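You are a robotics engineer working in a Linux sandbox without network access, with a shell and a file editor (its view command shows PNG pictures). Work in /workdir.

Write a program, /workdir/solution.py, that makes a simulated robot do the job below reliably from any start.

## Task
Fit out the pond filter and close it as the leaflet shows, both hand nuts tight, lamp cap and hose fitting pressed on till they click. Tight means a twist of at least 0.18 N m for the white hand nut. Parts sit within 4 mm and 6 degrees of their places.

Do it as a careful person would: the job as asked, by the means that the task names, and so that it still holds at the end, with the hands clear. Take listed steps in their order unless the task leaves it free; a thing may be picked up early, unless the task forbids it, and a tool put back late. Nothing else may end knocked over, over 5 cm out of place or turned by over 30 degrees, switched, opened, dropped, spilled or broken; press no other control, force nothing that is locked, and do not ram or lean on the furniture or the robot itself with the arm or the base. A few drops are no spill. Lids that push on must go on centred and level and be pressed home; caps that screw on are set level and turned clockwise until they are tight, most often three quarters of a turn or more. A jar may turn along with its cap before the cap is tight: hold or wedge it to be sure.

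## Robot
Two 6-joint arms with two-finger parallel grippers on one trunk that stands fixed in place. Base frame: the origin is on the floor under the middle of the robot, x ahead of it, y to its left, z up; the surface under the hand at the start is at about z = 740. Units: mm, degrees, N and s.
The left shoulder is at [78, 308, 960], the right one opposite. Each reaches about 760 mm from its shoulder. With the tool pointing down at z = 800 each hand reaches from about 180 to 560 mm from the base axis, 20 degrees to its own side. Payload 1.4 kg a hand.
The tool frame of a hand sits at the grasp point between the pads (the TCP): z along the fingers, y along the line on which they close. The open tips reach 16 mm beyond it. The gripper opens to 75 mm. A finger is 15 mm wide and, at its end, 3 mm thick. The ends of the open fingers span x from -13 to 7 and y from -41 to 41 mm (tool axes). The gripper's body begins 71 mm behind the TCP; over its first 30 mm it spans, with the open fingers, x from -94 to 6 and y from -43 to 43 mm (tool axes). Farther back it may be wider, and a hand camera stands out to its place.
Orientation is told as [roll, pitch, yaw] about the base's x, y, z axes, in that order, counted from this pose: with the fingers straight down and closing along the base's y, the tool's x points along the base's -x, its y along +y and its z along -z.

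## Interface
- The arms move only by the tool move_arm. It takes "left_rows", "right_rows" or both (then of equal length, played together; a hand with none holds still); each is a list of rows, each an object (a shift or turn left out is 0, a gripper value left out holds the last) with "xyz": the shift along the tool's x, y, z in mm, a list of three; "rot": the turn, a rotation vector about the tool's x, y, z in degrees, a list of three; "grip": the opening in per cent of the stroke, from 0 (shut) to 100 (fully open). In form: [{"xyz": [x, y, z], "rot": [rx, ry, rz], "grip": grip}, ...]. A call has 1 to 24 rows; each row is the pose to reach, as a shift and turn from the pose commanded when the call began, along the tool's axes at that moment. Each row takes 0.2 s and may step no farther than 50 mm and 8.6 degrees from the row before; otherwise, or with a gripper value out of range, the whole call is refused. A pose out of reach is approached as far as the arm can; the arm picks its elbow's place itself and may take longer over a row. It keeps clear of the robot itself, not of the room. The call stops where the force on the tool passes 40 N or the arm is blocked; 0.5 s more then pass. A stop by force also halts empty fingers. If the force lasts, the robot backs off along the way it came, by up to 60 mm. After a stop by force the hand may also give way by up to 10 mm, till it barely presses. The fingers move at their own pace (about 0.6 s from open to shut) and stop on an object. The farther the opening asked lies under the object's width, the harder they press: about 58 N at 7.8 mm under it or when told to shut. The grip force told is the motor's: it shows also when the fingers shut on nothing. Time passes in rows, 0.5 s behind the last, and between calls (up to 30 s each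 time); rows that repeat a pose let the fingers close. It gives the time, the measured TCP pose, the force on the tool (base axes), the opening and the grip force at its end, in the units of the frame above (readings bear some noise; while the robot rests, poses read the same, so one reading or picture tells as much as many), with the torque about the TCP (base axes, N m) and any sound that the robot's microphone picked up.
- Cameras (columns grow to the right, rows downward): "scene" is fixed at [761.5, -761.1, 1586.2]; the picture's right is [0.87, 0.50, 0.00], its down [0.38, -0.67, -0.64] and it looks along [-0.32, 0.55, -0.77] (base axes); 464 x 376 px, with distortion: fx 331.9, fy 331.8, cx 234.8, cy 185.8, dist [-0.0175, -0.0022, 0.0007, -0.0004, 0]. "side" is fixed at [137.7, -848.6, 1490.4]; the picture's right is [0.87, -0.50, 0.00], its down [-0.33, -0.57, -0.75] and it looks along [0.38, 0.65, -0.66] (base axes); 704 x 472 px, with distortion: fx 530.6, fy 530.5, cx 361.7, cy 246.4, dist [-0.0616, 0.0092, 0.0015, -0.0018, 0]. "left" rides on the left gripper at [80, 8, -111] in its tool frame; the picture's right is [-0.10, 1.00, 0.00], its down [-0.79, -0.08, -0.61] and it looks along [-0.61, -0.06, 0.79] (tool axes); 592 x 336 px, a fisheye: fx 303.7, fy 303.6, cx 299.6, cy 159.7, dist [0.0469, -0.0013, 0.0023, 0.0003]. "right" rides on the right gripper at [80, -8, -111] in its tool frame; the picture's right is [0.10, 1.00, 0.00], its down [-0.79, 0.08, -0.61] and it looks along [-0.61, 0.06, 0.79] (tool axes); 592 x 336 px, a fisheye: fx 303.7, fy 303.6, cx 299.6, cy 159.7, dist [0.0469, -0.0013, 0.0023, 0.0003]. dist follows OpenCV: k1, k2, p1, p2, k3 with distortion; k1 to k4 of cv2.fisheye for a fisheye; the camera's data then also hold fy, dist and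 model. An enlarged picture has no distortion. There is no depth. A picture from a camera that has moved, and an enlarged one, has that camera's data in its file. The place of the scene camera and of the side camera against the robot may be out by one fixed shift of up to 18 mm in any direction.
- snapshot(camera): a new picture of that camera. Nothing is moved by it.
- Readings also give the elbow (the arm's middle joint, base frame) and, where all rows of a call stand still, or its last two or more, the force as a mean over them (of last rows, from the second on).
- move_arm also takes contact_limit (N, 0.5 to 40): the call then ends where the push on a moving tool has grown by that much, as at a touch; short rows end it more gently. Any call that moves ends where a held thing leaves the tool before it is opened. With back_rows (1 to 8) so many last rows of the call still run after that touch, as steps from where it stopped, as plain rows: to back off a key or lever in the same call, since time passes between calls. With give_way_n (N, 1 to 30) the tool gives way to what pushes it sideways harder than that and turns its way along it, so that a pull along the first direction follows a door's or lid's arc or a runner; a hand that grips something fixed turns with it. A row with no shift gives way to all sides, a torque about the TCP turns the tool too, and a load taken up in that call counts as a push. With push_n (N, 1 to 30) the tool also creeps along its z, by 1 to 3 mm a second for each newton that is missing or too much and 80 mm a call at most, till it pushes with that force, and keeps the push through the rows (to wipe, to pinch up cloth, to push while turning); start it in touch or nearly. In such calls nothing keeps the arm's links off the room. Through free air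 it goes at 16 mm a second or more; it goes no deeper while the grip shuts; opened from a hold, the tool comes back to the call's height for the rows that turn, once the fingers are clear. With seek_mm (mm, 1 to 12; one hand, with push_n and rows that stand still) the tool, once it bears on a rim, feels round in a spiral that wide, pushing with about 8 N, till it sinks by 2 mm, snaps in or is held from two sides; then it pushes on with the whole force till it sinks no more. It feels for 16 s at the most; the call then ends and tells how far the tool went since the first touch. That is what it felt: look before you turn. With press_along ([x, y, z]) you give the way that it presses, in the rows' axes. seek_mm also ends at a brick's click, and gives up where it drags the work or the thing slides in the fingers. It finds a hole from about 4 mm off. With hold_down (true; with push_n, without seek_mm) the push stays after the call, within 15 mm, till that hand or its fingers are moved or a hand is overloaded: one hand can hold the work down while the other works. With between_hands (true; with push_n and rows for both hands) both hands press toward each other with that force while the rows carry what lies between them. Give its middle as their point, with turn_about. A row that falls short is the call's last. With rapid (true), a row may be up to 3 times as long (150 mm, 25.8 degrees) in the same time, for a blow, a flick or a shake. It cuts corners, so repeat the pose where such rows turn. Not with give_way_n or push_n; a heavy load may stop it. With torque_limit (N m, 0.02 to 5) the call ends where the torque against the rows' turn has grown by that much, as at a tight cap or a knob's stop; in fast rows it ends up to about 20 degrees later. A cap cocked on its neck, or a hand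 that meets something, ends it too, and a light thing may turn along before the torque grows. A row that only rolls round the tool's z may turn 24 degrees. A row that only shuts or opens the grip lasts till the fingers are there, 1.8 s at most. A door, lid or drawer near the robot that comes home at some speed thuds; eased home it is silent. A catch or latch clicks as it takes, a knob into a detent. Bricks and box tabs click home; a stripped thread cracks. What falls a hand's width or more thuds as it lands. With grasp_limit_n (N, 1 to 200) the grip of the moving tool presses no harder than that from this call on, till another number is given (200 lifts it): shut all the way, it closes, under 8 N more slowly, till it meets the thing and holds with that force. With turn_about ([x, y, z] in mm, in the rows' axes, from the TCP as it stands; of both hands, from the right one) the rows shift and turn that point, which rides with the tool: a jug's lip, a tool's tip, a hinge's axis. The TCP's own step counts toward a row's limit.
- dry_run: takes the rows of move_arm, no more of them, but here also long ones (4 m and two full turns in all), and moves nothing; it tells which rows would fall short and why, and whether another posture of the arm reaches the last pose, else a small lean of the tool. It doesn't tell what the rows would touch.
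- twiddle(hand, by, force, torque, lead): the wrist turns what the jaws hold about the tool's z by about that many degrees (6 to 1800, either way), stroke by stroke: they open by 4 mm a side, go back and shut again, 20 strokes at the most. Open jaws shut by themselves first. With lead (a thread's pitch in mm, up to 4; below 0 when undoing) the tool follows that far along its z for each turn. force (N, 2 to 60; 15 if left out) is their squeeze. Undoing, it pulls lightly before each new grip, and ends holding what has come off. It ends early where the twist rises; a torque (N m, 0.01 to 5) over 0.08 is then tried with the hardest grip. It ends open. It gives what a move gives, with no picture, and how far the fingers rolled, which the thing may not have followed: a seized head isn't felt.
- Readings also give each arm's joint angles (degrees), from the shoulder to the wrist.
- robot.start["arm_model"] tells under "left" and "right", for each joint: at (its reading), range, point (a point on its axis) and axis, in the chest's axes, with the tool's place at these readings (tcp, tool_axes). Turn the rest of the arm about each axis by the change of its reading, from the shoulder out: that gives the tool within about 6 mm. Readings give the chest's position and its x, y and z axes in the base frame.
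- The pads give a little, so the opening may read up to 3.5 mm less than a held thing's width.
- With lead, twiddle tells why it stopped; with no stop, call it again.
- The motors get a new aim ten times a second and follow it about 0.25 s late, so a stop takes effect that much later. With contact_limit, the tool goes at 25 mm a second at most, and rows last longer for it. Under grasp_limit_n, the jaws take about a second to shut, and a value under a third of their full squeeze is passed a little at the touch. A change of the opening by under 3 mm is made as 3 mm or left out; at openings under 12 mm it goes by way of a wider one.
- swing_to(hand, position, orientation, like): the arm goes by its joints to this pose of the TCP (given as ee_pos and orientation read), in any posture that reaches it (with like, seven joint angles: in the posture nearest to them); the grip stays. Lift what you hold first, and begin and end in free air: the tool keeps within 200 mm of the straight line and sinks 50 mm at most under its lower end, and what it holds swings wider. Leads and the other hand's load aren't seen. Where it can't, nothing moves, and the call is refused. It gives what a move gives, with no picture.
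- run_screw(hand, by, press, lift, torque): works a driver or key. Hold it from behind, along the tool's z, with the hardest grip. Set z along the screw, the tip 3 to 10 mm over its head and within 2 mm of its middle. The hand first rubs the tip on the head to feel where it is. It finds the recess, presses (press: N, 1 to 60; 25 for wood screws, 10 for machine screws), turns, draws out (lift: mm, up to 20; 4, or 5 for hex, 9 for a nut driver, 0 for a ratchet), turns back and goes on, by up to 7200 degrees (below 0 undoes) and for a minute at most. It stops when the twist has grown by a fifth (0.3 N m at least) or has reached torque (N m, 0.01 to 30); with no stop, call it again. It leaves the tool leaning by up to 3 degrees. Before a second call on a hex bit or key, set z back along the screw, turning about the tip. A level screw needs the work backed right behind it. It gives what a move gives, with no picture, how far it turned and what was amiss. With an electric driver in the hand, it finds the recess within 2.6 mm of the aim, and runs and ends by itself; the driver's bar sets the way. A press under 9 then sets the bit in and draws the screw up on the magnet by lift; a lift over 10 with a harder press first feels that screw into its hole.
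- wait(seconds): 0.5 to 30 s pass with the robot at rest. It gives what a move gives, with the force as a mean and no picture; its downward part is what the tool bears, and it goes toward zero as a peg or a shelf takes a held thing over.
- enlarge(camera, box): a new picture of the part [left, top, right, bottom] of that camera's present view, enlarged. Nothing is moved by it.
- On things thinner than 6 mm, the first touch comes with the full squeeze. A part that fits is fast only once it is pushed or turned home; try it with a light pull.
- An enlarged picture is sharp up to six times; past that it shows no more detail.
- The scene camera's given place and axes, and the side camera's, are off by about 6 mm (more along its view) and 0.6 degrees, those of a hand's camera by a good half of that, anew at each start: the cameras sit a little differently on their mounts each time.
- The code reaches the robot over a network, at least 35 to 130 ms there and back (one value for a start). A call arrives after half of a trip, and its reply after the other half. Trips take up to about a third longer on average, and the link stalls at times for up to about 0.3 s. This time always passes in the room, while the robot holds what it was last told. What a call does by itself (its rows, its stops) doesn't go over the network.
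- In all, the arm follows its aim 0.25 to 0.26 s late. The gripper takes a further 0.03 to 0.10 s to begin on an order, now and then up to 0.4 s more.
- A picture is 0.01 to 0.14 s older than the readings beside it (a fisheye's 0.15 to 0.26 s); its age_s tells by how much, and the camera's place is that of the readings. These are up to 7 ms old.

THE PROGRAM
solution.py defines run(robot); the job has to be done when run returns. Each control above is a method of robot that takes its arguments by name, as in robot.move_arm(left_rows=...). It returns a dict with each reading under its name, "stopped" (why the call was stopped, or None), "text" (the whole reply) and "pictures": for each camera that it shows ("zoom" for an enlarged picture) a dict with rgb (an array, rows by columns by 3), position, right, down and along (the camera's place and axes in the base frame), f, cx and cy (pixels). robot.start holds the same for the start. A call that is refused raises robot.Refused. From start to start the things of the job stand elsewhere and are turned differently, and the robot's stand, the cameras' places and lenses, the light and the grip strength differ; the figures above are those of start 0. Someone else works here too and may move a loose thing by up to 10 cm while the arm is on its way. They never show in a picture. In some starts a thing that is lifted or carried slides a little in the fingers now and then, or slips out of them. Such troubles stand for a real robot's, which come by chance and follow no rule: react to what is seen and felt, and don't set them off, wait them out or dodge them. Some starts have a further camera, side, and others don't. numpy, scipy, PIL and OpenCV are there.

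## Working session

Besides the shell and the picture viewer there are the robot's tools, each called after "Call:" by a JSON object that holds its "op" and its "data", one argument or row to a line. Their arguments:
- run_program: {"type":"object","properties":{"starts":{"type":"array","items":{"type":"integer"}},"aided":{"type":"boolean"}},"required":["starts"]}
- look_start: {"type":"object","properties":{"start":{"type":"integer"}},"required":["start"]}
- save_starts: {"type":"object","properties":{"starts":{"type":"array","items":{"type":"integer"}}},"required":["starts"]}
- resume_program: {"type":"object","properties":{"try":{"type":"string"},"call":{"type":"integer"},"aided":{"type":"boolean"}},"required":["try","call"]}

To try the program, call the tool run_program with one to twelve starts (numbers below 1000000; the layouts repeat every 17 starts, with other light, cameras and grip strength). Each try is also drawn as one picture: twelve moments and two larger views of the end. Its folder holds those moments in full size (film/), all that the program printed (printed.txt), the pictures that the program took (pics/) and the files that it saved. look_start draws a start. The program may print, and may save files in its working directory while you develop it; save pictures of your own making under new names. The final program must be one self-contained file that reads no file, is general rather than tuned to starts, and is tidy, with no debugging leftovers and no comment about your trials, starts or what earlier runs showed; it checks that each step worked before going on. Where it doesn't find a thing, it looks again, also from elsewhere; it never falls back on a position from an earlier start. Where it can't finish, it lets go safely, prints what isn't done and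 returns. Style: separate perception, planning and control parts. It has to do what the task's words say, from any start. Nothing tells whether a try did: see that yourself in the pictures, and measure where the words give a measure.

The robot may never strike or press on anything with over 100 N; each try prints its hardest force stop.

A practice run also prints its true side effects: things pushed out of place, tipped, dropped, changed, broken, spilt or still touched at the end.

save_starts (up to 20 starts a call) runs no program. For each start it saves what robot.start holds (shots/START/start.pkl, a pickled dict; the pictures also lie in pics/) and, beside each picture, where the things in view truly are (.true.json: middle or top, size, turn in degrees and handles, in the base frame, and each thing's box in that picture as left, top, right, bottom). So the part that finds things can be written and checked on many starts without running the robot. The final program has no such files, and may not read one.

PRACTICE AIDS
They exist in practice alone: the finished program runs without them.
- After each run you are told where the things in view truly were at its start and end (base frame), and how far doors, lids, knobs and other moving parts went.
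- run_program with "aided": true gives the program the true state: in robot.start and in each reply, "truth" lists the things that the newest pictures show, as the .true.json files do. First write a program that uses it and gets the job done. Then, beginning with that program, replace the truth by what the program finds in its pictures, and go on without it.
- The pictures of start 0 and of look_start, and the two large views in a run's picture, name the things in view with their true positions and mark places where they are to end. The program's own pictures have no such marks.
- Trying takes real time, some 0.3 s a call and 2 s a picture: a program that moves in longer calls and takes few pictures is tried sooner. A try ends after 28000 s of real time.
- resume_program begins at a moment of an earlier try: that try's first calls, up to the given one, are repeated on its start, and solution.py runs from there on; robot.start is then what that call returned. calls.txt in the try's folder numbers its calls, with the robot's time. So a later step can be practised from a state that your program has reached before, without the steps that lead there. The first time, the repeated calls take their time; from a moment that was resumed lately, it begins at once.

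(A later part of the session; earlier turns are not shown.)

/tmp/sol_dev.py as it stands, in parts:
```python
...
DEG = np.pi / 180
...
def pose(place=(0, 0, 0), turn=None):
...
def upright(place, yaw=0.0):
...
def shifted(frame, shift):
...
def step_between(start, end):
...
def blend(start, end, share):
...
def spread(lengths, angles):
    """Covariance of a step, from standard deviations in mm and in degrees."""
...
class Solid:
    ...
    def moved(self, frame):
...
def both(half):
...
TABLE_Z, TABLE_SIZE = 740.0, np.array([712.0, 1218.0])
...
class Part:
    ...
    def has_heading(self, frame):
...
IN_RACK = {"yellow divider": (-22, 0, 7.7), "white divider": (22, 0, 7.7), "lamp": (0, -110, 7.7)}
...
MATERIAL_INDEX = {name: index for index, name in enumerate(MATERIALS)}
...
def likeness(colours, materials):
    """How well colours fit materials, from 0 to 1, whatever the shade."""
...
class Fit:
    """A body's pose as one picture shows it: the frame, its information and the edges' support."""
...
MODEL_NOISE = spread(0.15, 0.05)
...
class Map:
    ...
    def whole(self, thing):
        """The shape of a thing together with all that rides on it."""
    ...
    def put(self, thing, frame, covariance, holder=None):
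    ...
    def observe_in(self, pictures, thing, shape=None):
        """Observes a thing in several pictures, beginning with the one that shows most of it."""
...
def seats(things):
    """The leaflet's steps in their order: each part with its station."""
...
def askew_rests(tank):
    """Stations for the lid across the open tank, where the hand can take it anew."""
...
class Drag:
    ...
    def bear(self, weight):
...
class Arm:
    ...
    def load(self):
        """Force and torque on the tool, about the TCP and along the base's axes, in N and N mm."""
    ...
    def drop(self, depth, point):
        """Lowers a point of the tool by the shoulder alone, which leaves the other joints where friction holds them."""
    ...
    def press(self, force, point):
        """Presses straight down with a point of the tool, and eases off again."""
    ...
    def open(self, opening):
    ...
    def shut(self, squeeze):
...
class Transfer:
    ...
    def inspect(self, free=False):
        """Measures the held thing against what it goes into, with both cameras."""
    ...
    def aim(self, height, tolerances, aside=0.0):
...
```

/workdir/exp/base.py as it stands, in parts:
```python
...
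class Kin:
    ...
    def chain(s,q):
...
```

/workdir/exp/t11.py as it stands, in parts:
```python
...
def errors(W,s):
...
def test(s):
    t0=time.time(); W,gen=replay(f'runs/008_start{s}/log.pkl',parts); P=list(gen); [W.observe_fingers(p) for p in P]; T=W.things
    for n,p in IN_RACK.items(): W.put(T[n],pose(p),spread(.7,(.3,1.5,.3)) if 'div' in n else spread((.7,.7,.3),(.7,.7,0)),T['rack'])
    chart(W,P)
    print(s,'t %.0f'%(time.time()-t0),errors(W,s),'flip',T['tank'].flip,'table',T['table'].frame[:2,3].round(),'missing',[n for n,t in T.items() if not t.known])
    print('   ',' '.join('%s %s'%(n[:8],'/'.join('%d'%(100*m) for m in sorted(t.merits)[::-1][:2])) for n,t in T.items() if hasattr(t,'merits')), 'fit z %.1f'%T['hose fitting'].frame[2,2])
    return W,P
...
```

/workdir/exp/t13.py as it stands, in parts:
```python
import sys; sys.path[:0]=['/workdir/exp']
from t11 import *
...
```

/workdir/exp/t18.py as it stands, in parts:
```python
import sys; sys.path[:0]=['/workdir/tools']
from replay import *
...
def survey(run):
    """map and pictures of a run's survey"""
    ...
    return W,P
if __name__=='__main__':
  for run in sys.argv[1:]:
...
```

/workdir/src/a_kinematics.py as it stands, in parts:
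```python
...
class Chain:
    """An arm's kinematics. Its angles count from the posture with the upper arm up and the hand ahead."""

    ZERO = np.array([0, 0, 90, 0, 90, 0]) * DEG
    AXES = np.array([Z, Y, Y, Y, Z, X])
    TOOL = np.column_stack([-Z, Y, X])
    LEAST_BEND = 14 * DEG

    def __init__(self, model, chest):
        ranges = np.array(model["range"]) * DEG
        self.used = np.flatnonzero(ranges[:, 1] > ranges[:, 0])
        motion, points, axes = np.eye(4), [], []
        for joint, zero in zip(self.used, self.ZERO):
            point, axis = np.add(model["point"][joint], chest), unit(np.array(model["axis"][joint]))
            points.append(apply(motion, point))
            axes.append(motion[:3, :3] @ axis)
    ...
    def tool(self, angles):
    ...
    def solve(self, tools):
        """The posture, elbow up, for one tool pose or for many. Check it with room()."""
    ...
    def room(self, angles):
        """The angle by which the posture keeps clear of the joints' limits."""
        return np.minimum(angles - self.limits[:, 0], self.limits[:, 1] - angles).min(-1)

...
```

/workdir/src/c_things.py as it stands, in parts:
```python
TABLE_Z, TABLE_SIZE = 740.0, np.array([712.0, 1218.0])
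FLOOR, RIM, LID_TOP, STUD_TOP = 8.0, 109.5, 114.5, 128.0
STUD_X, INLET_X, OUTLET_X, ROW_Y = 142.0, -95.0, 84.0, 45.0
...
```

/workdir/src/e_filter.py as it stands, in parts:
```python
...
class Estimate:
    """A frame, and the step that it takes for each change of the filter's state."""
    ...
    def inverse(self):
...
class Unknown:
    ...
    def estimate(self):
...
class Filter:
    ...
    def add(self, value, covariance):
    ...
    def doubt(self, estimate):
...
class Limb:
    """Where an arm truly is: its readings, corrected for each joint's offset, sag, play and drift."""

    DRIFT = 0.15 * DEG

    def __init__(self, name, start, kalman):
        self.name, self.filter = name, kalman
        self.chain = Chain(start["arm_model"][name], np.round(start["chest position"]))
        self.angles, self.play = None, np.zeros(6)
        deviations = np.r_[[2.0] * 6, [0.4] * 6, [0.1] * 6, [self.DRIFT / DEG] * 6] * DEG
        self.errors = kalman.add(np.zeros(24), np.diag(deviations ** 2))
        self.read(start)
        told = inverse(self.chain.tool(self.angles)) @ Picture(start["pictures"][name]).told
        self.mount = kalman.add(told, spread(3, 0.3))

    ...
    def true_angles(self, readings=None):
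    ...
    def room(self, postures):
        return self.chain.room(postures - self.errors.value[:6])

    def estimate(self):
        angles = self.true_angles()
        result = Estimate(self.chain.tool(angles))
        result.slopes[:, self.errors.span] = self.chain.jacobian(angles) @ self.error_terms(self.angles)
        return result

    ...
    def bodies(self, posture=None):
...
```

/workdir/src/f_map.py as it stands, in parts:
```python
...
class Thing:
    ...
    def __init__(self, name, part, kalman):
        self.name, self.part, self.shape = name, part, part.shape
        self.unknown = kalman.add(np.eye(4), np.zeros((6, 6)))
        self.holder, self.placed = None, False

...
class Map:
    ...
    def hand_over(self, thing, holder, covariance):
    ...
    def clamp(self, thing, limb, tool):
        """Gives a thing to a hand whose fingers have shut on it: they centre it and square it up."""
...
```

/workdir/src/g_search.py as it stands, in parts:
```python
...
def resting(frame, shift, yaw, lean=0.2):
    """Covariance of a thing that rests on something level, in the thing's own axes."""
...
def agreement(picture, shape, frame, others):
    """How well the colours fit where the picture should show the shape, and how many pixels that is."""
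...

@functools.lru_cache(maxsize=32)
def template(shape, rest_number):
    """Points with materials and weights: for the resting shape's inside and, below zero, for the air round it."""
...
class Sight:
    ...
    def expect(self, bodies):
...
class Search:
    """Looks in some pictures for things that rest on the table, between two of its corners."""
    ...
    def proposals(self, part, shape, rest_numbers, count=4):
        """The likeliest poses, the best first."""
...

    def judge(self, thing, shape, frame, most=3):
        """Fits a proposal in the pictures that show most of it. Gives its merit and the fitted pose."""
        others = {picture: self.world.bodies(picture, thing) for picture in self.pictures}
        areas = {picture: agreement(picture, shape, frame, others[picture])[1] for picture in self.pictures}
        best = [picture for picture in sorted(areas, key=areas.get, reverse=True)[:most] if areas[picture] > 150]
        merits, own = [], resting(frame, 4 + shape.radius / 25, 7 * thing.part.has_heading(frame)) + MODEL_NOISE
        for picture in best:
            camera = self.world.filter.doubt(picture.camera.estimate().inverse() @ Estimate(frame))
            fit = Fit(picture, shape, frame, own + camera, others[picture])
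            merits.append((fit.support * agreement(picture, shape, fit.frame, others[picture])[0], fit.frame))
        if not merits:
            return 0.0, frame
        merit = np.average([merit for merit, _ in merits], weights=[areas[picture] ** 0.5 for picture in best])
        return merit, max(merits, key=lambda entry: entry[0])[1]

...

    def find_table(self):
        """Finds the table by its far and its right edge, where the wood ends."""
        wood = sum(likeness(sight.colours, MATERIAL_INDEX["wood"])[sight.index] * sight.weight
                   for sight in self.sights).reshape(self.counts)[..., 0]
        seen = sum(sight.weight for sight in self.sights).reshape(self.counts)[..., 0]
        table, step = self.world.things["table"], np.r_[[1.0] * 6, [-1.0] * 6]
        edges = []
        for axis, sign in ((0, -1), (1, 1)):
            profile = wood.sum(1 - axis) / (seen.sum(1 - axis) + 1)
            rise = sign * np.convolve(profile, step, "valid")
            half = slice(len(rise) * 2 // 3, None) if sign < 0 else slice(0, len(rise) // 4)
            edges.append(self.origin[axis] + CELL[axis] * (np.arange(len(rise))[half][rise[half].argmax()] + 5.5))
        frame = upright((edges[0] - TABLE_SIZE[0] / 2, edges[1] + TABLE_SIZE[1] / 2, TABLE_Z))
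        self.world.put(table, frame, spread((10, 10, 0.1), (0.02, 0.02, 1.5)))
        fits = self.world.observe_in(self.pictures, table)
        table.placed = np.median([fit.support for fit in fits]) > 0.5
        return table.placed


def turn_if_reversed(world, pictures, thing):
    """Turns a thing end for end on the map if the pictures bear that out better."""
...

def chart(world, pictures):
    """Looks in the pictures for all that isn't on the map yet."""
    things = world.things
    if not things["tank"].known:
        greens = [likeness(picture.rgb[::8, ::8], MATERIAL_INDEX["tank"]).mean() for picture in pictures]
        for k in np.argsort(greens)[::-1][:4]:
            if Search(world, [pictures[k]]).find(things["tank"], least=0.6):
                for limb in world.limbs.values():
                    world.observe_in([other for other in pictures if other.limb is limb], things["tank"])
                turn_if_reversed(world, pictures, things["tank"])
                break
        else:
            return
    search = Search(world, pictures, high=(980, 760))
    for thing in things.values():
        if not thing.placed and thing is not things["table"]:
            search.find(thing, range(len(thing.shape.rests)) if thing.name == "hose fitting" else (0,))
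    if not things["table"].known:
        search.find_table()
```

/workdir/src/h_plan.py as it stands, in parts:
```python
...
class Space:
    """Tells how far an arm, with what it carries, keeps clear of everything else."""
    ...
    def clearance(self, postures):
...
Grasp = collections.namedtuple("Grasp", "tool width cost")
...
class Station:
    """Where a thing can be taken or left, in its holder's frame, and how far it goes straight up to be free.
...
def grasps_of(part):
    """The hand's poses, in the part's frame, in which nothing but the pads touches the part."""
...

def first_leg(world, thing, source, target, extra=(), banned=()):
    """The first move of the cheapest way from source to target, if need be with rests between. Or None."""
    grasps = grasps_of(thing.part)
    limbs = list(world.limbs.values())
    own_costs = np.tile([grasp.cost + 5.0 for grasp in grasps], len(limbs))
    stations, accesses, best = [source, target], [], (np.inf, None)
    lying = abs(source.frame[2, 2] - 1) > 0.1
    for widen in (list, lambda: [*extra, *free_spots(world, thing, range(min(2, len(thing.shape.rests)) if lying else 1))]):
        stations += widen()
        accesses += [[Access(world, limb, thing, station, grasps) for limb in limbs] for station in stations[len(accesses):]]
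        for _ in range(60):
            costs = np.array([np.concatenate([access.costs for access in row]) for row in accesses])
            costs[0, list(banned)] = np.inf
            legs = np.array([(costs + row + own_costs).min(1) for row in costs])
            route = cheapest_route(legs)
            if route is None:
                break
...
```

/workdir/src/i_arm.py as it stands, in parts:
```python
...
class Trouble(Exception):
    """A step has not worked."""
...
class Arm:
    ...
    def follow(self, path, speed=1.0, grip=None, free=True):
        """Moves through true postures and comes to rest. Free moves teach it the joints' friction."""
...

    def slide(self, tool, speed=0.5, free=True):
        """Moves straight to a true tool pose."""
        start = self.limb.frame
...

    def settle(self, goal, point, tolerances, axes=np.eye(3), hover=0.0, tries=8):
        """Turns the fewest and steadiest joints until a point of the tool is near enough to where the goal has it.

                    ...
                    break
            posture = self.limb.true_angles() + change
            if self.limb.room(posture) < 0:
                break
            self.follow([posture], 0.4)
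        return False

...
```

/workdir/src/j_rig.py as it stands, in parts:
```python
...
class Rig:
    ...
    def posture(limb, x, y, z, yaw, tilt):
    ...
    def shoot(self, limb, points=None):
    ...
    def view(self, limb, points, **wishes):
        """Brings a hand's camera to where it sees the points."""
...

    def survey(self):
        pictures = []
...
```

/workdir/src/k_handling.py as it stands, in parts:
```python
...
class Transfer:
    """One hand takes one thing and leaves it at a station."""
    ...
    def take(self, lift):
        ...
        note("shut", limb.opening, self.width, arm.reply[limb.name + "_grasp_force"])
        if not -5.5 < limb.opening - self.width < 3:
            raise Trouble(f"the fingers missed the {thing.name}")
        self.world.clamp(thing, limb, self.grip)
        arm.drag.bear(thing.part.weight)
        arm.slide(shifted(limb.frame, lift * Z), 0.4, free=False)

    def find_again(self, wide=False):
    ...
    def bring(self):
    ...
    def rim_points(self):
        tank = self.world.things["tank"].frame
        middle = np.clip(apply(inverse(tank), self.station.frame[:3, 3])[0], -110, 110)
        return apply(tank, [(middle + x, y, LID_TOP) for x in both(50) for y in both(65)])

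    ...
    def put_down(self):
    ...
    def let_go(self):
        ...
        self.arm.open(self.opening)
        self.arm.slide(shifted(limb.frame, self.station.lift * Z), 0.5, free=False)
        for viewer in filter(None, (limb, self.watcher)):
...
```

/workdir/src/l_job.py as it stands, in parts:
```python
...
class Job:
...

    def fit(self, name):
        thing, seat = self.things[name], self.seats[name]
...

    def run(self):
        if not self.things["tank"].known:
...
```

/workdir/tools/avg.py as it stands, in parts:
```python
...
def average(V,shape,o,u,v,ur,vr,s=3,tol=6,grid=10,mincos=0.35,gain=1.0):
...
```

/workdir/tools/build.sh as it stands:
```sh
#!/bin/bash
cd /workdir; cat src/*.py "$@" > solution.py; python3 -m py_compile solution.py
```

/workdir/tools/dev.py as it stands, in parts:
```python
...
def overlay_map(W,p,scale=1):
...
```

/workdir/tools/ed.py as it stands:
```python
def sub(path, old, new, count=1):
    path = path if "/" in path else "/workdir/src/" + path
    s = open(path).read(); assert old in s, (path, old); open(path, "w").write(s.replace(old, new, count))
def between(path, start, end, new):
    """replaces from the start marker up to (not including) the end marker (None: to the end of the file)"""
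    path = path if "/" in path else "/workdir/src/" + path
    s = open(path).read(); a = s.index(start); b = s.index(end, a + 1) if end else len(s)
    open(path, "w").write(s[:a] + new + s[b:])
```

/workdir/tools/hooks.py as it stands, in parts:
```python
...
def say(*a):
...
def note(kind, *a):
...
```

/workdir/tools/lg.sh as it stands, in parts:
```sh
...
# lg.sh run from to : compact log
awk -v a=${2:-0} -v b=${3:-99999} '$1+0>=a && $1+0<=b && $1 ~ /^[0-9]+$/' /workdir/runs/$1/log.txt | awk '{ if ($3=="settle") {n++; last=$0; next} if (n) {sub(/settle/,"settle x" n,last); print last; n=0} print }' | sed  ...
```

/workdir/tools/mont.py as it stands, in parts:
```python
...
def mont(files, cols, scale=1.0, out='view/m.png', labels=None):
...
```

```bash
cd /workdir; cat > /tmp/e.py <<'EOF'
import sys; sys.path.insert(0,'/workdir/tools')
from ed import *
# kinematics: hard limits and planning room
sub('a_kinematics.py','    LEAST_BEND = 14 * DEG\n','    LEAST_BEND = 7 * DEG\n    SHYNESS = np.array([0, 0, 8, 0, 0, 0]) * DEG\n')
sub('a_kinematics.py','''keeps clear of the joints' limits."""
        return np.minimum(angles - self.limits[:, 0], self''','''keeps clear of the joints' limits and of a straight elbow."""
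        return np.minimum(angles - self.limits[:, 0] - self.SHYNESS, self''')
sub('e_filter.py','''    DRIFT = 0.15 * DEG
''','''    DRIFT = 0.2 * DEG
    SAG = np.array([0, -0.4, 0, -1, -2, 0]) * DEG
''')
sub('e_filter.py','''[2.0] * 6, [0.4] * 6, [0.1] * 6,''','''[2.0] * 6, (0, 0.5, 0.5, 0.8, 1, 1), [0.1] * 6,''')
sub('e_filter.py','kalman.add(np.zeros(24), np.diag','kalman.add(np.r_[np.zeros(6), self.SAG, np.zeros(12)], np.diag')
sub('e_filter.py','''        return self.chain.room(postures - self.errors.value[:6])
''','''        return self.chain.room(postures - self.errors.value[:6])

    def within_limits(self, postures):
        offset = self.true_angles() - self.angles
        offset[2] = 0
        return np.clip(postures, self.chain.limits[:, 0] + offset, self.chain.limits[:, 1] + offset)
''')
between('i_arm.py','    def slide(','    def settle(','''    def slide(self, tool, speed=0.5, free=True, slack=4.0):
        """Moves straight to a true tool pose, or to within the slack of it."""
        start = self.limb.frame
        step = step_between(start, tool)
        count = int(max(np.linalg.norm(step[:3]) / 12, np.linalg.norm(step[3:]) / (4 * DEG))) + 1
        path = self.chain.solve(np.array([blend(start, tool, (k + 1) / count) for k in range(count)]))
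        path = self.limb.within_limits(path)
        if np.linalg.norm((self.chain.tool(path[-1]) - tool)[:3, 3]) > slack:
            raise Trouble("the arm does not reach that far")
        self.follow(path, speed, free=free)

    def rise(self, height):
        self.slide(shifted(self.limb.frame, height * Z), 0.45, free=False, slack=height)

''')
sub('i_arm.py','''            posture = self.limb.true_angles() + change
            if self.limb.room(posture) < 0:
                break
            self.follow([posture], 0.4)''','''            self.follow([self.limb.within_limits(self.limb.true_angles() + change)], 0.4)''')
# search
between('g_search.py','    def judge(self','    def find_table','''    def best(self, thing, rest_numbers=(0,)):
        """The merit and the pose of the proposal that fits best."""
        shape = self.world.whole(thing)
        judged = [(judge(self.world, self.pictures, thing, frame), frame)
                  for frame in self.proposals(thing.part, shape, rest_numbers)]
        thing.merits = [round(entry[0], 2) for entry in judged]
        return max(judged, key=lambda entry: entry[0], default=(0, None))

    def enter(self, thing, frame):
        shape = self.world.whole(thing)
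        self.world.put(thing, frame, resting(frame, 7 + shape.radius / 25, 8 * thing.part.has_heading(frame)))
        self.world.observe_in(self.pictures, thing, shape)
        for sight in self.sights:
            sight.expect([(shape, thing.frame)])

    def find(self, thing, rest_numbers=(0,), least=0.5):
        """Puts a thing that isn't on the map where it fits best, if it fits well enough anywhere."""
        merit, frame = self.best(thing, rest_numbers)
        if merit > least:
            self.enter(thing, frame)
        return merit > least

''')
sub('g_search.py','''@functools.lru_cache(maxsize=32)
def template''','''def judge(world, pictures, thing, frame, most=3):
    """The merit of a guess at a resting thing's pose, once it is fitted in the pictures that show most of it."""
    shape = world.whole(thing)
    others = {picture: world.bodies(picture, thing, riders=False) for picture in pictures}
    areas = {picture: agreement(picture, shape, frame, others[picture])[1] for picture in pictures}
    best = [picture for picture in sorted(areas, key=areas.get, reverse=True)[:most] if areas[picture] > 150]
    merits, own = [], resting(frame, 4 + shape.radius / 25, 7 * thing.part.has_heading(frame)) + MODEL_NOISE
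    for picture in best:
        camera = world.filter.doubt(picture.camera.estimate().inverse() @ Estimate(frame))
        fit = Fit(picture, shape, frame, own + camera, others[picture])
        merits.append(fit.support * agreement(picture, shape, fit.frame, others[picture])[0])
    return np.average(merits, weights=[areas[picture] ** 0.5 for picture in best]) if best else 0.0


@functools.lru_cache(maxsize=32)
def template''')
between('g_search.py','def chart(',None,'''def find_tank(world, pictures):
    """Looks for the tank in single pictures, as the arms may not be calibrated yet, and tries it in all."""
    tank, found = world.things["tank"], []
    greens = [likeness(picture.rgb[::8, ::8], MATERIAL_INDEX["tank"]).mean() for picture in pictures]
    for k in np.argsort(greens)[::-1][:5]:
        search = Search(world, [pictures[k]])
        merit, frame = search.best(tank)
        if merit > 0.55:
            found.append((min(merit, judge(world, pictures, tank, frame, 5) + 0.1), search, frame))
        if found and found[-1][0] > 0.85:
            break
    merit, search, frame = max(found, key=lambda entry: entry[0], default=(0, None, None))
    if merit > 0.62:
        search.enter(tank, frame)
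        for limb in sorted(world.limbs.values(), key=lambda limb: limb is not search.pictures[0].limb):
            world.observe_in([picture for picture in pictures if picture.limb is limb], tank, world.whole(tank))
        turn_if_reversed(world, pictures, tank)
    return tank.known


def chart(world, pictures):
    """Looks in the pictures for all that isn't on the map yet."""
    things = world.things
    if not (things["tank"].known or find_tank(world, pictures)):
        return
    search = Search(world, pictures, high=(980, 760))
    for thing in things.values():
        if not thing.placed and thing is not things["table"]:
            search.find(thing, range(len(thing.shape.rests)) if thing.name == "hose fitting" else (0,))
    if not things["table"].known:
        search.find_table()
''')
EOF
python /tmp/e.py; cat > exp/t19.py <<'EOF'
import sys; sys.path[:0]=['/workdir/exp']
from t18 import *
from t11 import errors
def test(run):
    t0=time.time(); W,P=survey(run); T=W.things; s=int(run.split('start')[1])%17
    for n,p in IN_RACK.items(): W.put(T[n],pose(p),spread(.7,(.3,1.5,.3)) if 'div' in n else spread((.7,.7,.3),(.7,.7,0)),T['rack'])
    chart(W,P)
    print(run,'t %.0f'%(time.time()-t0),errors(W,s),'flip',T['tank'].flip,'missing',[n for n,t in T.items() if not t.known])
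    print('   ',' '.join('%s %s'%(n[:3]+n[-2:],'/'.join('%d'%(100*m) for m in sorted(t.merits)[::-1][:2])) for n,t in T.items() if hasattr(t,'merits')), 'fit z %.1f'%T['hose fitting'].frame[2,2])
    return W,P
if __name__=='__main__':
    for run in sys.argv[1:]: W,P=test(run)
    mont([overlay_map(W,p) for p in P],5,0.5,labels=['']*10)
EOF
export OMP_NUM_THREADS=1 OPENBLAS_NUM_THREADS=1; (python exp/t19.py 015_start8 015_start1 008_start{0,2,3} > /tmp/a.txt &) ; python exp/t19.py 008_start{4,5,6,7} 014_start0 014_start5; cat /tmp/a.txt
```

```text
008_start4 t 24 gauge 14 mm -0.9 deg, resid max 2.0, yaw max 1.1 flip [1.   0.77] missing []
    tannk 89/75 lidid 91/91 leaet 98/96 bluad 77/77 redad 85/84 gread 72/15 orage 82 purge 82/16 racck 77/76 bru 1 86/81 bru 2 81/81 bru 3 80 stape 88/28 lamap 88 hosng 56/46 nut 1 98/98 nut 2 98 fit z -0.2
008_start5 t 24 gauge 11 mm -1.6 deg, resid max 1.3, yaw max 1.7 flip [1.   0.75] missing []
    tannk 90/76 lidid 84/84 leaet 86/86 bluad 87/87 redad 64/64 gread 71/70 orage 82/12 purge 83/16 racck 71/68 bru 1 85/79 bru 2 79/60 bru 3 60 stape 88 lamap 85 hosng 84/52 nut 1 96/96 nut 2 96 fit z -0.2
008_start6 t 26 gauge 6 mm -0.2 deg, resid max 1.6, yaw max 0.7 flip [1.   0.77] missing []
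    tannk 90/90 lidid 86/86 leaet 94/93 bluad 75/74 redad 74/74 gread 74/74 orage 76 purge 81 racck 71/68 bru 1 79/76 bru 2 76/63 bru 3 63 stape 86 lamap 85 hosng 81/61 nut 1 99/91 nut 2 91/32 fit z 1.0
008_start7 t 21 gauge 7 mm -1.2 deg, resid max 1.4, yaw max 1.6 flip [1.   0.74] missing []
    tannk 92/92 lidid 94/93 leaet 96/96 bluad 77/76 redad 62/61 gread 72/69 orage 68 purge 78/7 racck 70/64 bru 1 76/75 bru 2 74/59 bru 3 64 stape 84 lamap 85 hosng 83/50 nut 1 96/94 nut 2 93 fit z -0.2
014_start0 t 24 gauge 11 mm -1.0 deg, resid max 1.6, yaw max 1.3 flip [1.  0.8] missing []
    tannk 90/70 lidid 92/90 leaet 96/87 bluad 65/52 redad 79/78 gread 84/84 orage 81 purge 74 racck 74/74 bru 1 81/78 bru 2 77/67 bru 3 66 stape 84 lamap 89 hosng 88/52 nut 1 96 nut 2 97/31 fit z -0.2
014_start5 t 26 gauge 10 mm -1.4 deg, resid max 1.1, yaw max 1.4 flip [1.   0.76] missing []
    tannk 90/75 lidid 82/81 leaet 86/86 bluad 85/74 redad 65/65 gread 74/67 orage 82/11 purge 87/17 racck 72/69 bru 1 85/78 bru 2 78/65 bru 3 65 stape 86 lamap 82 hosng 87/52 nut 1 98/94 nut 2 96/31 fit z -0.2
015_start8 t 23 gauge 9 mm -0.7 deg, resid max 1.1, yaw max 1.1 flip [1.   0.66] missing []
    tannk 89/52 lidid 90/51 leaet 94/94 bluad 69/69 redad 61/56 gread 84/84 orage 82 purge 87/16 racck 71/70 bru 1 83/78 bru 2 78/76 bru 3 77 stape 87 lamap 90 hosng 85/55 nut 1 97/96 nut 2 95 fit z -0.2
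015_start1 t 23 gauge 12 mm -2.1 deg, resid max 1.4, yaw max 2.3 flip [1.   0.76] missing []
    tannk 85/74 lidid 89/88 leaet 92/87 bluad 67/57 redad 72/72 gread 68/65 orage 73 purge 74 racck 74/72 bru 1 77/72 bru 2 72/60 bru 3 60 stape 83 lamap 79 hosng 85/52 nut 1 98/95 nut 2 97 fit z -0.2
008_start0 t 23 gauge 9 mm -0.8 deg, resid max 1.6, yaw max 1.1 flip [1.   0.81] missing []
    tannk 86/86 lidid 93/91 leaet 93/83 bluad 65/57 redad 80/79 gread 85/85 orage 80 purge 76/53 racck 73/71 bru 1 82/77 bru 2 77/69 bru 3 69 stape 85 lamap 88/74 hosng 87/46 nut 1 96 nut 2 97/32 fit z -0.2
008_start2 t 25 gauge 15 mm -1.6 deg, resid max 1.3, yaw max 2.2 flip [1.   0.63] missing []
    tannk 36/34 lidid 93/92 leaet 97/97 bluad 70/69 redad 79/72 gread 86/85 orage 73 purge 81/5 racck 73/67 bru 1 77/76 bru 2 75 bru 3 63 stape 91 lamap 88 hosng 84/49 nut 1 97/93 nut 2 93 fit z -0.2
008_start3 t 24 gauge 12 mm -1.3 deg, resid max 2.1, yaw max 1.6 flip [1.  0.8] missing []
    tannk 85/77 lidid 84/84 leaet 89/88 bluad 62/60 redad 83/82 gread 82/81 orage 77 purge 81/77 racck 69/69 bru 1 89/85 bru 2 86/56 bru 3 57 stape 88 lamap 85 hosng 66/49 nut 1 97/94 nut 2 94 fit z 1.0
```

```bash
cd /workdir; cat > /tmp/e.py <<'EOF'
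import sys; sys.path.insert(0,'/workdir/tools')
from ed import *
sub('g_search.py','def chart(world','''def review(world, pictures, lost, middle, stations=()):
    """Finds a lost thing near a place or at one of the stations, and whatever else has been moved there."""
    lost.placed, moved = False, []
    for thing in world.things.values():
        if thing.known and not thing.holder and thing.name != "table":
            sight = max(agreement(picture, thing.shape, thing.frame, world.bodies(picture, thing))[1] for picture in pictures)
            if sight > 12 * thing.shape.radius + 200 and judge(world, pictures, thing, thing.frame) < 0.42:
                moved.append(thing)
    for thing in moved:
        thing.placed = False
    search = Search(world, pictures, middle[:2] - 260, middle[:2] + 260)
    for thing in moved:
        if not search.find(thing, range(len(thing.shape.rests)) if thing.part.holds else (0,), 0.55):
            thing.placed = True
    options = [(judge(world, pictures, lost, station.frame) + 0.05, station.holder, station.frame) for station in stations]
    merit, frame = search.best(lost, range(len(lost.shape.rests)))
    merit, holder, frame = max(options + [(merit, None, frame)], key=lambda option: option[0])
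    note("review", [thing.name for thing in moved], [round(option[0], 2) for option in options], lost.merits, frame)
    if merit > 0.52:
        search.enter(lost, frame)
        world.hand_over(lost, holder, spread(0.3, 0.3))
    return lost.placed


def chart(world''')
between('h_plan.py','def first_leg','    stations, accesses, best','''def first_leg(world, thing, source, target, extra=(), banned=()):
    """The first move of the cheapest way from source to target, if need be with rests between. Or None."""
    grasps = grasps_of(thing.part)
    limbs = list(world.limbs.values())
    if thing.holder in limbs:
        grasps = [Grasp(inverse(thing.unknown.value), thing.width, 0)] + grasps
    own_costs = np.tile([grasp.cost + 5.0 for grasp in grasps], len(limbs))
''')
sub('h_plan.py','''        for _ in range(60):
''','''        for access in accesses[0] if thing.holder in limbs else ():
            access.checked, access.all_costs[:] = True, np.inf
            access.all_costs[0, 0] = 0 if access.limb is thing.holder else np.inf
        for _ in range(60):
''')
sub('f_map.py','self.holder, self.placed = None, False','self.holder, self.placed, self.width = None, False, 0.0')
sub('k_handling.py','''        if not -5.5 < limb.opening - self.width < 3:
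            raise Trouble(f"the fingers missed the {thing.name}")
        self.world.clamp(thing, limb, self.grip)
        arm.drag.bear(thing.part.weight)
        arm.slide(shifted(limb.frame, lift * Z), 0.4, free=False)
''','''        if not self.feels_thing():
            raise Trouble(f"the fingers missed the {thing.name}")
        self.world.clamp(thing, limb, self.grip)
        thing.width = self.width
        arm.drag.bear(thing.part.weight)
        arm.rise(lift)

    def feels_thing(self):
        return -min(5.5, self.width / 2) < self.limb.opening - self.width < 3

    def back_out(self, source):
        """Takes the hand up into free air after a setback, with the thing if it still has it."""
        thing, limb = self.thing, self.limb
        if thing.holder is limb:
            self.arm.shut(thing.part.squeeze)
            if not self.feels_thing():
                nearest = min((source, self.station), key=lambda s: np.linalg.norm((s.frame - thing.frame)[:2, 3]))
                frame = pose(np.r_[thing.frame[:2, 3], nearest.frame[2, 3]], thing.frame[:3, :3])
                self.world.put(thing, frame, spread(10, 10))
        if thing.holder is not limb and limb.opening < self.opening - 3:
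            self.arm.open(self.opening)
        heights = np.arange(0, 131, 10.0)
        postures = self.posture(np.array([shifted(limb.frame, height * Z) for height in heights]))
        gaps = Space(self.world, limb, alone=True).clearance(limb.within_limits(postures))
        if gaps[0] < 12:
            self.arm.rise(heights[np.minimum(gaps, 16).argmax()])
''')
sub('k_handling.py','self.arm.slide(shifted(limb.frame, self.station.lift * Z), 0.5, free=False)','self.arm.rise(self.station.lift)')
sub('k_handling.py','for x in both(50) for y in both(65)]','for x in both(75) for y in both(75)]')
sub('k_handling.py','[0], -110, 110)','[0], -85, 85)')
sub('j_rig.py','    def survey(self):','''    def look_round(self, middle, count):
        """Pictures of the surroundings of a place, from several sides."""
        points = middle + np.array([(x, y, z) for x in both(110) for y in both(110) for z in (0, 70)])
        pictures, sights = [], []
        limbs = sorted(self.arms, key=lambda limb: np.linalg.norm(limb.chain.base - middle))
        for limb in (limbs[0], limbs[0], limbs[1], limbs[0], limbs[1])[:count]:
            if self.view(limb, points, unlike=sights, distance=320):
                pictures.append(self.shoot(limb, points))
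                sights.append(middle - pictures[-1].frame[:3, 3])
        return pictures

    def survey(self):''')
between('l_job.py','    def fit(self','    def run(self)','''    def where(self, thing):
        """The station at which a thing is now."""
        seat = self.seats[thing.name]
        if thing.holder in self.rig.arms:
            return Station(None, thing.frame)
        return Station(thing.holder, thing.unknown.value, seat.lift if thing.holder is seat.holder else 45.0)

    def find_again(self, thing, stations):
        middle = np.r_[thing.frame[:2, 3], TABLE_Z]
        for look in (lambda: self.rig.look_round(middle, 2), lambda: self.rig.look_round(middle, 5), self.rig.survey):
            thing.placed = True
            if review(self.world, look(), thing, middle, stations):
                return
        raise Trouble(f"the {thing.name} can't be found")

    def fit(self, name):
        thing, seat = self.things[name], self.seats[name]
        source = self.where(thing)
        for _ in range(9):
            in_hand = thing.holder in self.rig.arms
            source = source if in_hand else self.where(thing)
            leg = first_leg(self.world, thing, self.where(thing), seat, askew_rests(self.things["tank"]) if name == "lid" else ())
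            if leg is None:
                raise Trouble(f"the {name} is out of reach")
            note("leg", thing.route)
            transfer = Transfer(self.rig, thing, leg)
            try:
                if not in_hand:
                    transfer.take(source.lift)
                transfer.bring()
                transfer.put_down()
                transfer.let_go()
                if leg.destination is seat:
                    return
            except Trouble as trouble:
                note("trouble", trouble)
                transfer.back_out(source)
                if thing.holder is not leg.limb:
                    self.find_again(thing, [station for station in (source, leg.destination) if station.holder])
        raise Trouble(f"the {name} could not be fitted")

''')
EOF
python /tmp/e.py; echo '{"until":"nut 1"}' > dev.json; tools/build.sh tools/hooks.py
```

```text
(no output)
```

Call:
{"op": "run_program", "data": {
  "starts": [0,5]
}}

```text
start 0: the program ran to its end; ended at 1026 s after 626 calls; force stops 0; side effects: none; picture: runs/016_start0/film.png
truly, at the start (base frame, mm): filter tank middle [516.0, -55.0, 804.0], turned -108.0 degrees; yellow divider middle [269.0, 13.0, 792.0], turned 17.0 degrees; white divider middle [311.0, 26.0, 792.0], turned 17.0 degrees; grey standpipe middle [496.0, 177.0, 784.0], turned 92.0 degrees; orange cartridge middle [392.0, 269.0, 786.0], turned -172.0 degrees; purple cartridge middle [364.0, 446.0, 786.0], turned -68.0 degrees; blue filter pad middle [673.0, 272.0, 787.0], turned 38.0 degrees; red filter pad middle [321.0, 204.0, 787.0], turned 13.0 degrees; green filter pad middle [522.0, 237.0, 787.0], turned -98.0 degrees; black filter brush middle [359.0, 355.0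, 786.0], turned -10.0 degrees; black filter brush middle [546.0, 425.0, 786.0], turned 0.0 degrees; black filter brush middle [486.0, 302.0, 786.0], turned 152.0 degrees; green filter lid middle [432.0, -351.0, 755.0], turned 2.0 degrees; ultraviolet lamp middle [321.0, -86.0, 801.0], turned -73.0 degrees; white hand nut middle [411.0, -510.0, 749.0], turned 23.0 degrees; white hand nut middle [479.0, -477.0, 749.0], turned 146.0 degrees
truly, at the end (base frame, mm): filter tank middle [516.0, -55.0, 804.0], turned -108.0 degrees; yellow divider middle [535.0, 6.0, 792.0], turned 72.0 degrees; white divider middle [504.0, -95.0, 792.0], turned -108.0 degrees; grey standpipe middle [491.0, -135.0, 792.0], turned 58.0 degrees; orange cartridge middle [447.0, -121.0, 794.0], turned 98.0 degrees; purple cartridge middle [533.0, -149.0, 794.0], turned 170.0 degrees; blue filter pad middle [530.0, -13.0, 795.0], turned 72.0 degrees; red filter pad middle [519.0, -44.0, 795.0], turned -108.0 degrees; green filter pad middle [508.0, -75.0, 795.0], turned -108.0 degrees; black filter brush middle [545.0, 35.0, 794.0], turned -44.0 degrees; black filter brush middle [588.0, 22.0, 794.0], turned -19.0 degrees; black filter brush middle [502.0, 49.0, 794.0], turned 133.0 degrees; green filter lid middle [516.0, -55.0, 863.0], turned -108.0 degrees; ultraviolet lamp middle [322.0, -86.0, 801.0], turned -73.0 degrees; white hand nut middle [411.0, -510.0, 749.0], turned 23.0 degrees; white hand nut middle [479.0, -477.0, 749.0], turned 146.0 degrees
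done 12 calls 626 cpu 94

start 5: the program ran to its end; ended at 1002 s after 597 calls; force stops 0; side effects: none; picture: runs/016_start5/film.png
truly, at the start (base frame, mm): filter tank middle [420.0, 50.0, 804.0], turned -90.0 degrees; yellow divider middle [233.0, 17.0, 792.0], turned -9.0 degrees; white divider middle [277.0, 10.0, 792.0], turned -9.0 degrees; grey standpipe middle [343.0, 283.0, 784.0], turned -109.0 degrees; orange cartridge middle [526.0, 537.0, 786.0], turned -107.0 degrees; purple cartridge middle [235.0, 265.0, 786.0], turned -137.0 degrees; blue filter pad middle [499.0, 343.0, 787.0], turned -59.0 degrees; red filter pad middle [561.0, 123.0, 787.0], turned -168.0 degrees; green filter pad middle [405.0, 513.0, 787.0], turned -88.0 degrees; black filter brush middle [609.0, 432.0, 786.0], turned -51.0 degrees; black filter brush middle [236.0, 390.0, 786.0], turned 140.0 degrees; black filter brush middle [390.0, 384.0, 786.0], turned -164.0 degrees; green filter lid middle [410.0, -222.0, 755.0], turned 0.0 degrees; ultraviolet lamp middle [237.0, -95.0, 801.0], turned -99.0 degrees; white hand nut middle [392.0, -347.0, 749.0], turned -115.0 degrees; white hand nut middle [637.0, -291.0, 749.0], turned -148.0 degrees
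truly, at the end (base frame, mm): filter tank middle [420.0, 50.0, 804.0], turned -90.0 degrees; yellow divider middle [421.0, 114.0, 792.0], turned 90.0 degrees; white divider middle [419.0, 8.0, 792.0], turned -90.0 degrees; grey standpipe middle [419.0, -34.0, 792.0], turned 159.0 degrees; orange cartridge middle [375.0, -34.0, 794.0], turned -139.0 degrees; purple cartridge middle [465.0, -34.0, 794.0], turned 168.0 degrees; blue filter pad middle [421.0, 94.0, 795.0], turned -90.0 degrees; red filter pad middle [422.0, 61.0, 795.0], turned -90.0 degrees; green filter pad middle [421.0, 28.0, 795.0], turned -90.0 degrees; black filter brush middle [375.0, 144.0, 794.0], turned -67.0 degrees; black filter brush middle [420.0, 145.0, 794.0], turned 34.0 degrees; black filter brush middle [466.0, 144.0, 794.0], turned 91.0 degrees; green filter lid middle [419.0, 49.0, 863.0], turned -90.0 degrees; ultraviolet lamp middle [238.0, -95.0, 801.0], turned -99.0 degrees; white hand nut middle [392.0, -347.0, 749.0], turned -115.0 degrees; white hand nut middle [637.0, -291.0, 749.0], turned -148.0 degrees
done 12 calls 597 cpu 83
```

```bash
cd /workdir; cp -r src backups/src_c5a; cat > tools/brief.sh <<'EOF'
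#!/bin/bash
# brief.sh run [from to]: one line per part
awk -v a=${2:-0} -v b=${3:-99999} '$1+0>=a && $1+0<=b && $1 ~ /^[0-9]+$/' /workdir/runs/$1/log.txt | sed -e 's/np.float64//g; s/array//g; s/  */ /g; s/^ //' | awk '
$3=="==" {printf "\n%s %s%s: ", $1, $5, ($6=="cpu"?"":substr($6,1,4)); next}
$3=="leg" {s=$0; gsub(/\(\[[^\]]*\]\), /,"",s); sub(/.*leg /,"",s); gsub(/[\[\]\(\)'"'"',]/,"",s); printf "{%s} ", s; next}
$3=="dropped" {printf "d%s:%.0f ", $4, $5-$4; next}
$3=="pushed" {printf "p:%.0f ", $5-$4; next}
$3=="seated" {printf "S%.1f ", $4; next}
$3=="left" {s=$0; sub(/ sd.*/,"",s); sub(/^[^\[]*/,"",s); printf "L%s ", s; next}
$3=="track" { if ($0 ~ /WIDE/) printf "W@%s ", $1; for(i=1;i<=NF;i++) if ($i=="mer" && $(i+1)<0.55) printf "x%s@%s ", substr($5,1,4), $1; next}
$3=="settle"||$3=="inspect"||$3=="press"||$3=="shut" {next}
{printf "<%s> ", substr($0,1,130)} END {print ""}'
grep -A30 Traceback /workdir/runs/$1/log.txt | grep -E "File|Error|Trouble" | sed 's/.*line//' | tr '\n' ';'
EOF
chmod +x tools/brief.sh; tools/brief.sh 016_start0; tools/brief.sh 016_start5; ls runs/016_start0/state* runs/016_start5/state* | tr '\n' ' '
```

```text
24 yellowdivi: {30 9.7} d100:-7 d89:-7 S2.5 L[ 0.1 -0.5 1.6] [-0. 0.3 -0.1] 
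61 whitedivi: {15 6.5} d100:-5 d89:-7 S0.5 L[ 0.5 -0.1 1.4] [-0. 0.3 -0.1] 
103 brush1: {45 14.2} d100:-5 d28:-3 p:-22 S1.3 L[-0.8 0.3 0.6] [-0.1 -0.6 0.7] 
141 brush2: {22 8.4} W@156 d100:-6 d28:-6 S1.6 L[-1.2 -0.4 0.5] [-0.6 2.2 0.3] 
176 brush3: {30 10.3} d100:-7 d28:-6 S0.8 L[-0.3 0.5 0.8] [ 0.1 -0.2 0.1] 
210 bluepad: {45 right 37 27.5} S1.1 L[ 2.2 -1.8 0.9] [-0.2 -1.3 -0.2] {37 13.6} d100:-6 d89:-8 S1.4 L[-0.5 1.1 1.4] [0. 0.6 0.1] 
273 redpad: {30 9.4} d100:-6 d89:-5 S1.7 xred@308 L[-0.1 0.4 1.1] [0. 1.9 0.1] 
313 greenpad: {8 right 22 13.6} S1.7 L[-0.8 0.5 1.9] [ 0.3 -0.2 0. ] {22 8.3} d100:-2 d100:-7 d89:-3 d89:-3 d89:-7 S1.3 L[ 0.4 -0.8 1.2] [0.1 1. 0.1] 
390 standpipe: {8 right 7 10.7} S2.0 L[ 0.4 -0.1 2.5] [-0.7 -0.3 0. ] {7 5.5} d100:-8 d13:-5 S0.5 L[-1.5 -0.1 0.8] [-0.6 1. -0. ] 
451 purplecart: {0 right 22 12.2} S0.6 L[-1.3 -0. 0.3] [-0.3 -0. -0.3] {22 7.2} d100:-8 d12:-6 S0.9 L[0.7 0.3 1.6] [ 0.3 -0.6 -0. ] 
510 orangecart: {0 right 15 11.1} S0.7 L[-0.4 -0.4 0.6] [-0.2 -0.1 -0.2] {15 6.1} W@548 d100:-5 d12:-5 S1.0 xoran@562 xoran@563 L[-0.7 -0.7 1.6] [-0.1 -0.1 -0.2] 
568 lid: {0 right 22 13.7} S0.6 L[-0.1 1.3 -0.2] [ 0.1 -0.6 -0. ] {22 8.2} <603 985 trouble there is no free way> {22 6.5} d18.5:-6 S-0.8 L[ 0.2 -0.3 -0.4] [-0. 0. 0.1] 
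626 nut1: 

24 yellowdivi: {7 5.3} d100:-8 d89:-5 S0.6 L[0.2 1. 1.5] [-0.2 0. 0. ] 
69 whitedivi: {7 5.6} d100:1 d100:-8 d89:-6 S0.9 xwhit@140 xwhit@145 L[ 0.7 -1.8 3.4] [ 0. -0.3 -0. ] 
145 brush1: {0 6.3} d100:-7 d28:-4 S1.6 xbrus@182 xbrus@183 L[0.3 0.9 0.9] [ 0.3 -0.5 0.5] 
188 brush2: {30 11.0} W@205 d100:-7 d28:-5 S1.2 xbrus@221 L[-0.6 -1.1 1. ] [-0.7 0.2 -0. ] 
226 brush3: {7 5.5} xbrus@241 d100:-7 d28:-4 S1.6 xbrus@256 xbrus@257 L[-0.8 0.2 1.2] [0.2 0.3 0.3] 
262 bluepad: {7 6.6} d100:-6 d89:-5 S2.9 L[1.7 1.3 2.1] [-0. -1. -0.3] 
308 redpad: {22 7.7} d100:-7 d89:-6 S1.9 L[1.8 0.8 2.4] [-0.2 1.9 0.6] 
350 greenpad: {7 6.8} d100:-7 d89:-8 S2.4 L[-0.9 0.6 3.5] [-0. 4.2 0.6] 
388 standpipe: {15 6.3} d100:-5 d13:-3 p:-12 S0.1 L[1.2 1.1 0.1] [ 0.5 -1.5 -0.2] 
429 purplecart: {30 8.6} W@448 d100:-9 d12:-3 d12:-1 d12:-2 d12:-4 S0.4 L[-0.4 0.2 1.6] [-0.1 0.1 0.2] 
490 orangecart: {15 6.1} d100:-3 d100:-6 d12:-8 S1.5 xoran@529 L[-0.9 -1. 2.3] [-0.1 1.4 0.1] 
535 lid: {0 left 8 11.1} S-0.5 W@565 L[ 3.1 4.8 -0.5] [-0. -0. -0.2] {8 5.3} d18.5:-6 S-1.1 L[ 0.5 -0.5 -0.8] [0. 0. 0.] 
597 nut1: 
runs/016_start0/state_103.pkl runs/016_start0/state_141.pkl runs/016_start0/state_176.pkl runs/016_start0/state_210.pkl runs/016_start0/state_24.pkl runs/016_start0/state_273.pkl runs/016_start0/state_313.pkl runs/016_start0/state_390.pkl runs/016_start0/state_451.pkl runs/016_start0/state_510.pkl runs/016_start0/state_568.pkl runs/016_start0/state_61.pkl runs/016_start0/state_626.pkl runs/016_start5/state_145.pkl runs/016_start5/state_188.pkl runs/016_start5/state_226.pkl runs/016_start5/state_24.pkl runs/016_start5/state_262.pkl runs/016_start5/state_308.pkl runs/016_start5/state_350.pkl runs/016_start5/state_388.pkl runs/016_start5/state_429.pkl runs/016_start5/state_490.pkl runs/016_start5/state_535.pkl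 runs/016_start5/state_597.pkl runs/016_start5/state_69.pkl 
```

```bash
cd /workdir; sed -i 's/8.0, 109.5, 114.5, 128.0/8.0, 108.4, 113.4, 128.0/' src/c_things.py; cat > exp/s2.py <<'EOF'
def tell(t, tag):
    r = robot.enlarge(camera=t.limb.name, box=[200, 0, 400, 200])
    tr = [x for x in r.get('truth', []) if 'nut' in x['name']]
    say(tag, 'h %.1f' % t.height, t.arm.load().round(1), 'open %.1f' % t.limb.opening, 'J6 %.0f' % (t.limb.angles[5] / DEG), [{k: v for k, v in x.items() if k not in ('box', 'size', 'name')} for x in tr][:1])
thing, seat = job.things['nut 1'], job.seats['nut 1']
while True:
    source = job.where(thing); leg = first_leg(job.world, thing, source, seat); note('leg', thing.route)
    t = Transfer(job.rig, thing, leg); t.take(source.lift); t.bring()
    if leg.destination is seat: break
    t.put_down(); t.let_go()
t.inspect(free=True); height = seat.gates[0][0]; tol = np.r_[.5, .5, 3, 1 * DEG, 1 * DEG, 1]
t.aim(height, tol * (3, 3, 1, 1, 1, 3)); t.inspect(); t.aim(height, tol); t.inspect(); t.aim(height, tol); tell(t, 'hover')
t.arm.drop(t.height - height + 7, t.foot); tell(t, 'dropped'); t.inspect()
t.arm.press(4, t.foot); tell(t, 'pressed'); t.inspect()
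for k in range(4):
    centre = pose(t.station.frame[:3, 3])
    t.arm.slide(shifted(centre @ upright((0, 0, 0), -20 * DEG) @ inverse(centre) @ t.limb.frame, -1 * Z), 0.5, free=False); tell(t, 'turned')
t.inspect()
EOF
echo '{"script":"/workdir/exp/s2.py","state":"/workdir/runs/016_start5/state_597.pkl"}' > dev.json; tools/build.sh tools/hooks.py; tail -3 runs/016_start5/calls.txt | cut -c1-200
```

```text
595 1001.8 s move_arm
596 1001.9 s enlarge
597 1002.3 s enlarge
```

Call:
{"op": "resume_program", "data": {
  "try": "016_start5",
  "call": 597,
  "aided": true
}}

```text
start 5: the program ran to its end; ended at 1012 s after 4 calls; force stops 0; side effects: none; picture: runs/017_start5/film.png
truly, at the start (base frame, mm): filter tank middle [420.0, 50.0, 804.0], turned -90.0 degrees; yellow divider middle [233.0, 17.0, 792.0], turned -9.0 degrees; white divider middle [277.0, 10.0, 792.0], turned -9.0 degrees; grey standpipe middle [343.0, 283.0, 784.0], turned -109.0 degrees; orange cartridge middle [526.0, 537.0, 786.0], turned -107.0 degrees; purple cartridge middle [235.0, 265.0, 786.0], turned -137.0 degrees; blue filter pad middle [499.0, 343.0, 787.0], turned -59.0 degrees; red filter pad middle [561.0, 123.0, 787.0], turned -168.0 degrees; green filter pad middle [405.0, 513.0, 787.0], turned -88.0 degrees; black filter brush middle [609.0, 432.0, 786.0], turned -51.0 degrees; black filter brush middle [236.0, 390.0, 786.0], turned 140.0 degrees; black filter brush middle [390.0, 384.0, 786.0], turned -164.0 degrees; green filter lid middle [410.0, -222.0, 755.0], turned 0.0 degrees; ultraviolet lamp middle [237.0, -95.0, 801.0], turned -99.0 degrees; white hand nut middle [392.0, -347.0, 749.0], turned -115.0 degrees; white hand nut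 middle [637.0, -291.0, 749.0], turned -148.0 degrees
truly, at the end (base frame, mm): filter tank middle [420.0, 50.0, 804.0], turned -90.0 degrees; yellow divider middle [421.0, 114.0, 792.0], turned 90.0 degrees; white divider middle [419.0, 8.0, 792.0], turned -90.0 degrees; grey standpipe middle [419.0, -34.0, 792.0], turned 159.0 degrees; orange cartridge middle [375.0, -34.0, 794.0], turned -139.0 degrees; purple cartridge middle [465.0, -34.0, 794.0], turned 168.0 degrees; blue filter pad middle [421.0, 94.0, 795.0], turned -90.0 degrees; red filter pad middle [422.0, 61.0, 795.0], turned -90.0 degrees; green filter pad middle [421.0, 28.0, 795.0], turned -90.0 degrees; black filter brush middle [375.0, 144.0, 794.0], turned -67.0 degrees; black filter brush middle [420.0, 145.0, 794.0], turned 34.0 degrees; black filter brush middle [466.0, 144.0, 794.0], turned 91.0 degrees; green filter lid middle [419.0, 49.0, 863.0], turned -90.0 degrees; ultraviolet lamp middle [238.0, -95.0, 801.0], turned -99.0 degrees; white hand nut middle [392.0, -347.0, 749.0], turned -115.0 degrees; white hand nut middle [637.0, -291.0, 749.0], turned -148.0 degrees
^
  File "<string>", line 8, in <module>
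  File "solution.py", line 2009, in take
    self.find_again(wide=True)
    ~~~~~~~~~~~~~~~^^^^^^^^^^^
  File "solution.py", line 2055, in find_again
    raise Trouble(f"the {thing.name} is not where it was")
<run_path>.Trouble: the nut 1 is not where it was

done 12 calls 601 cpu 4
```

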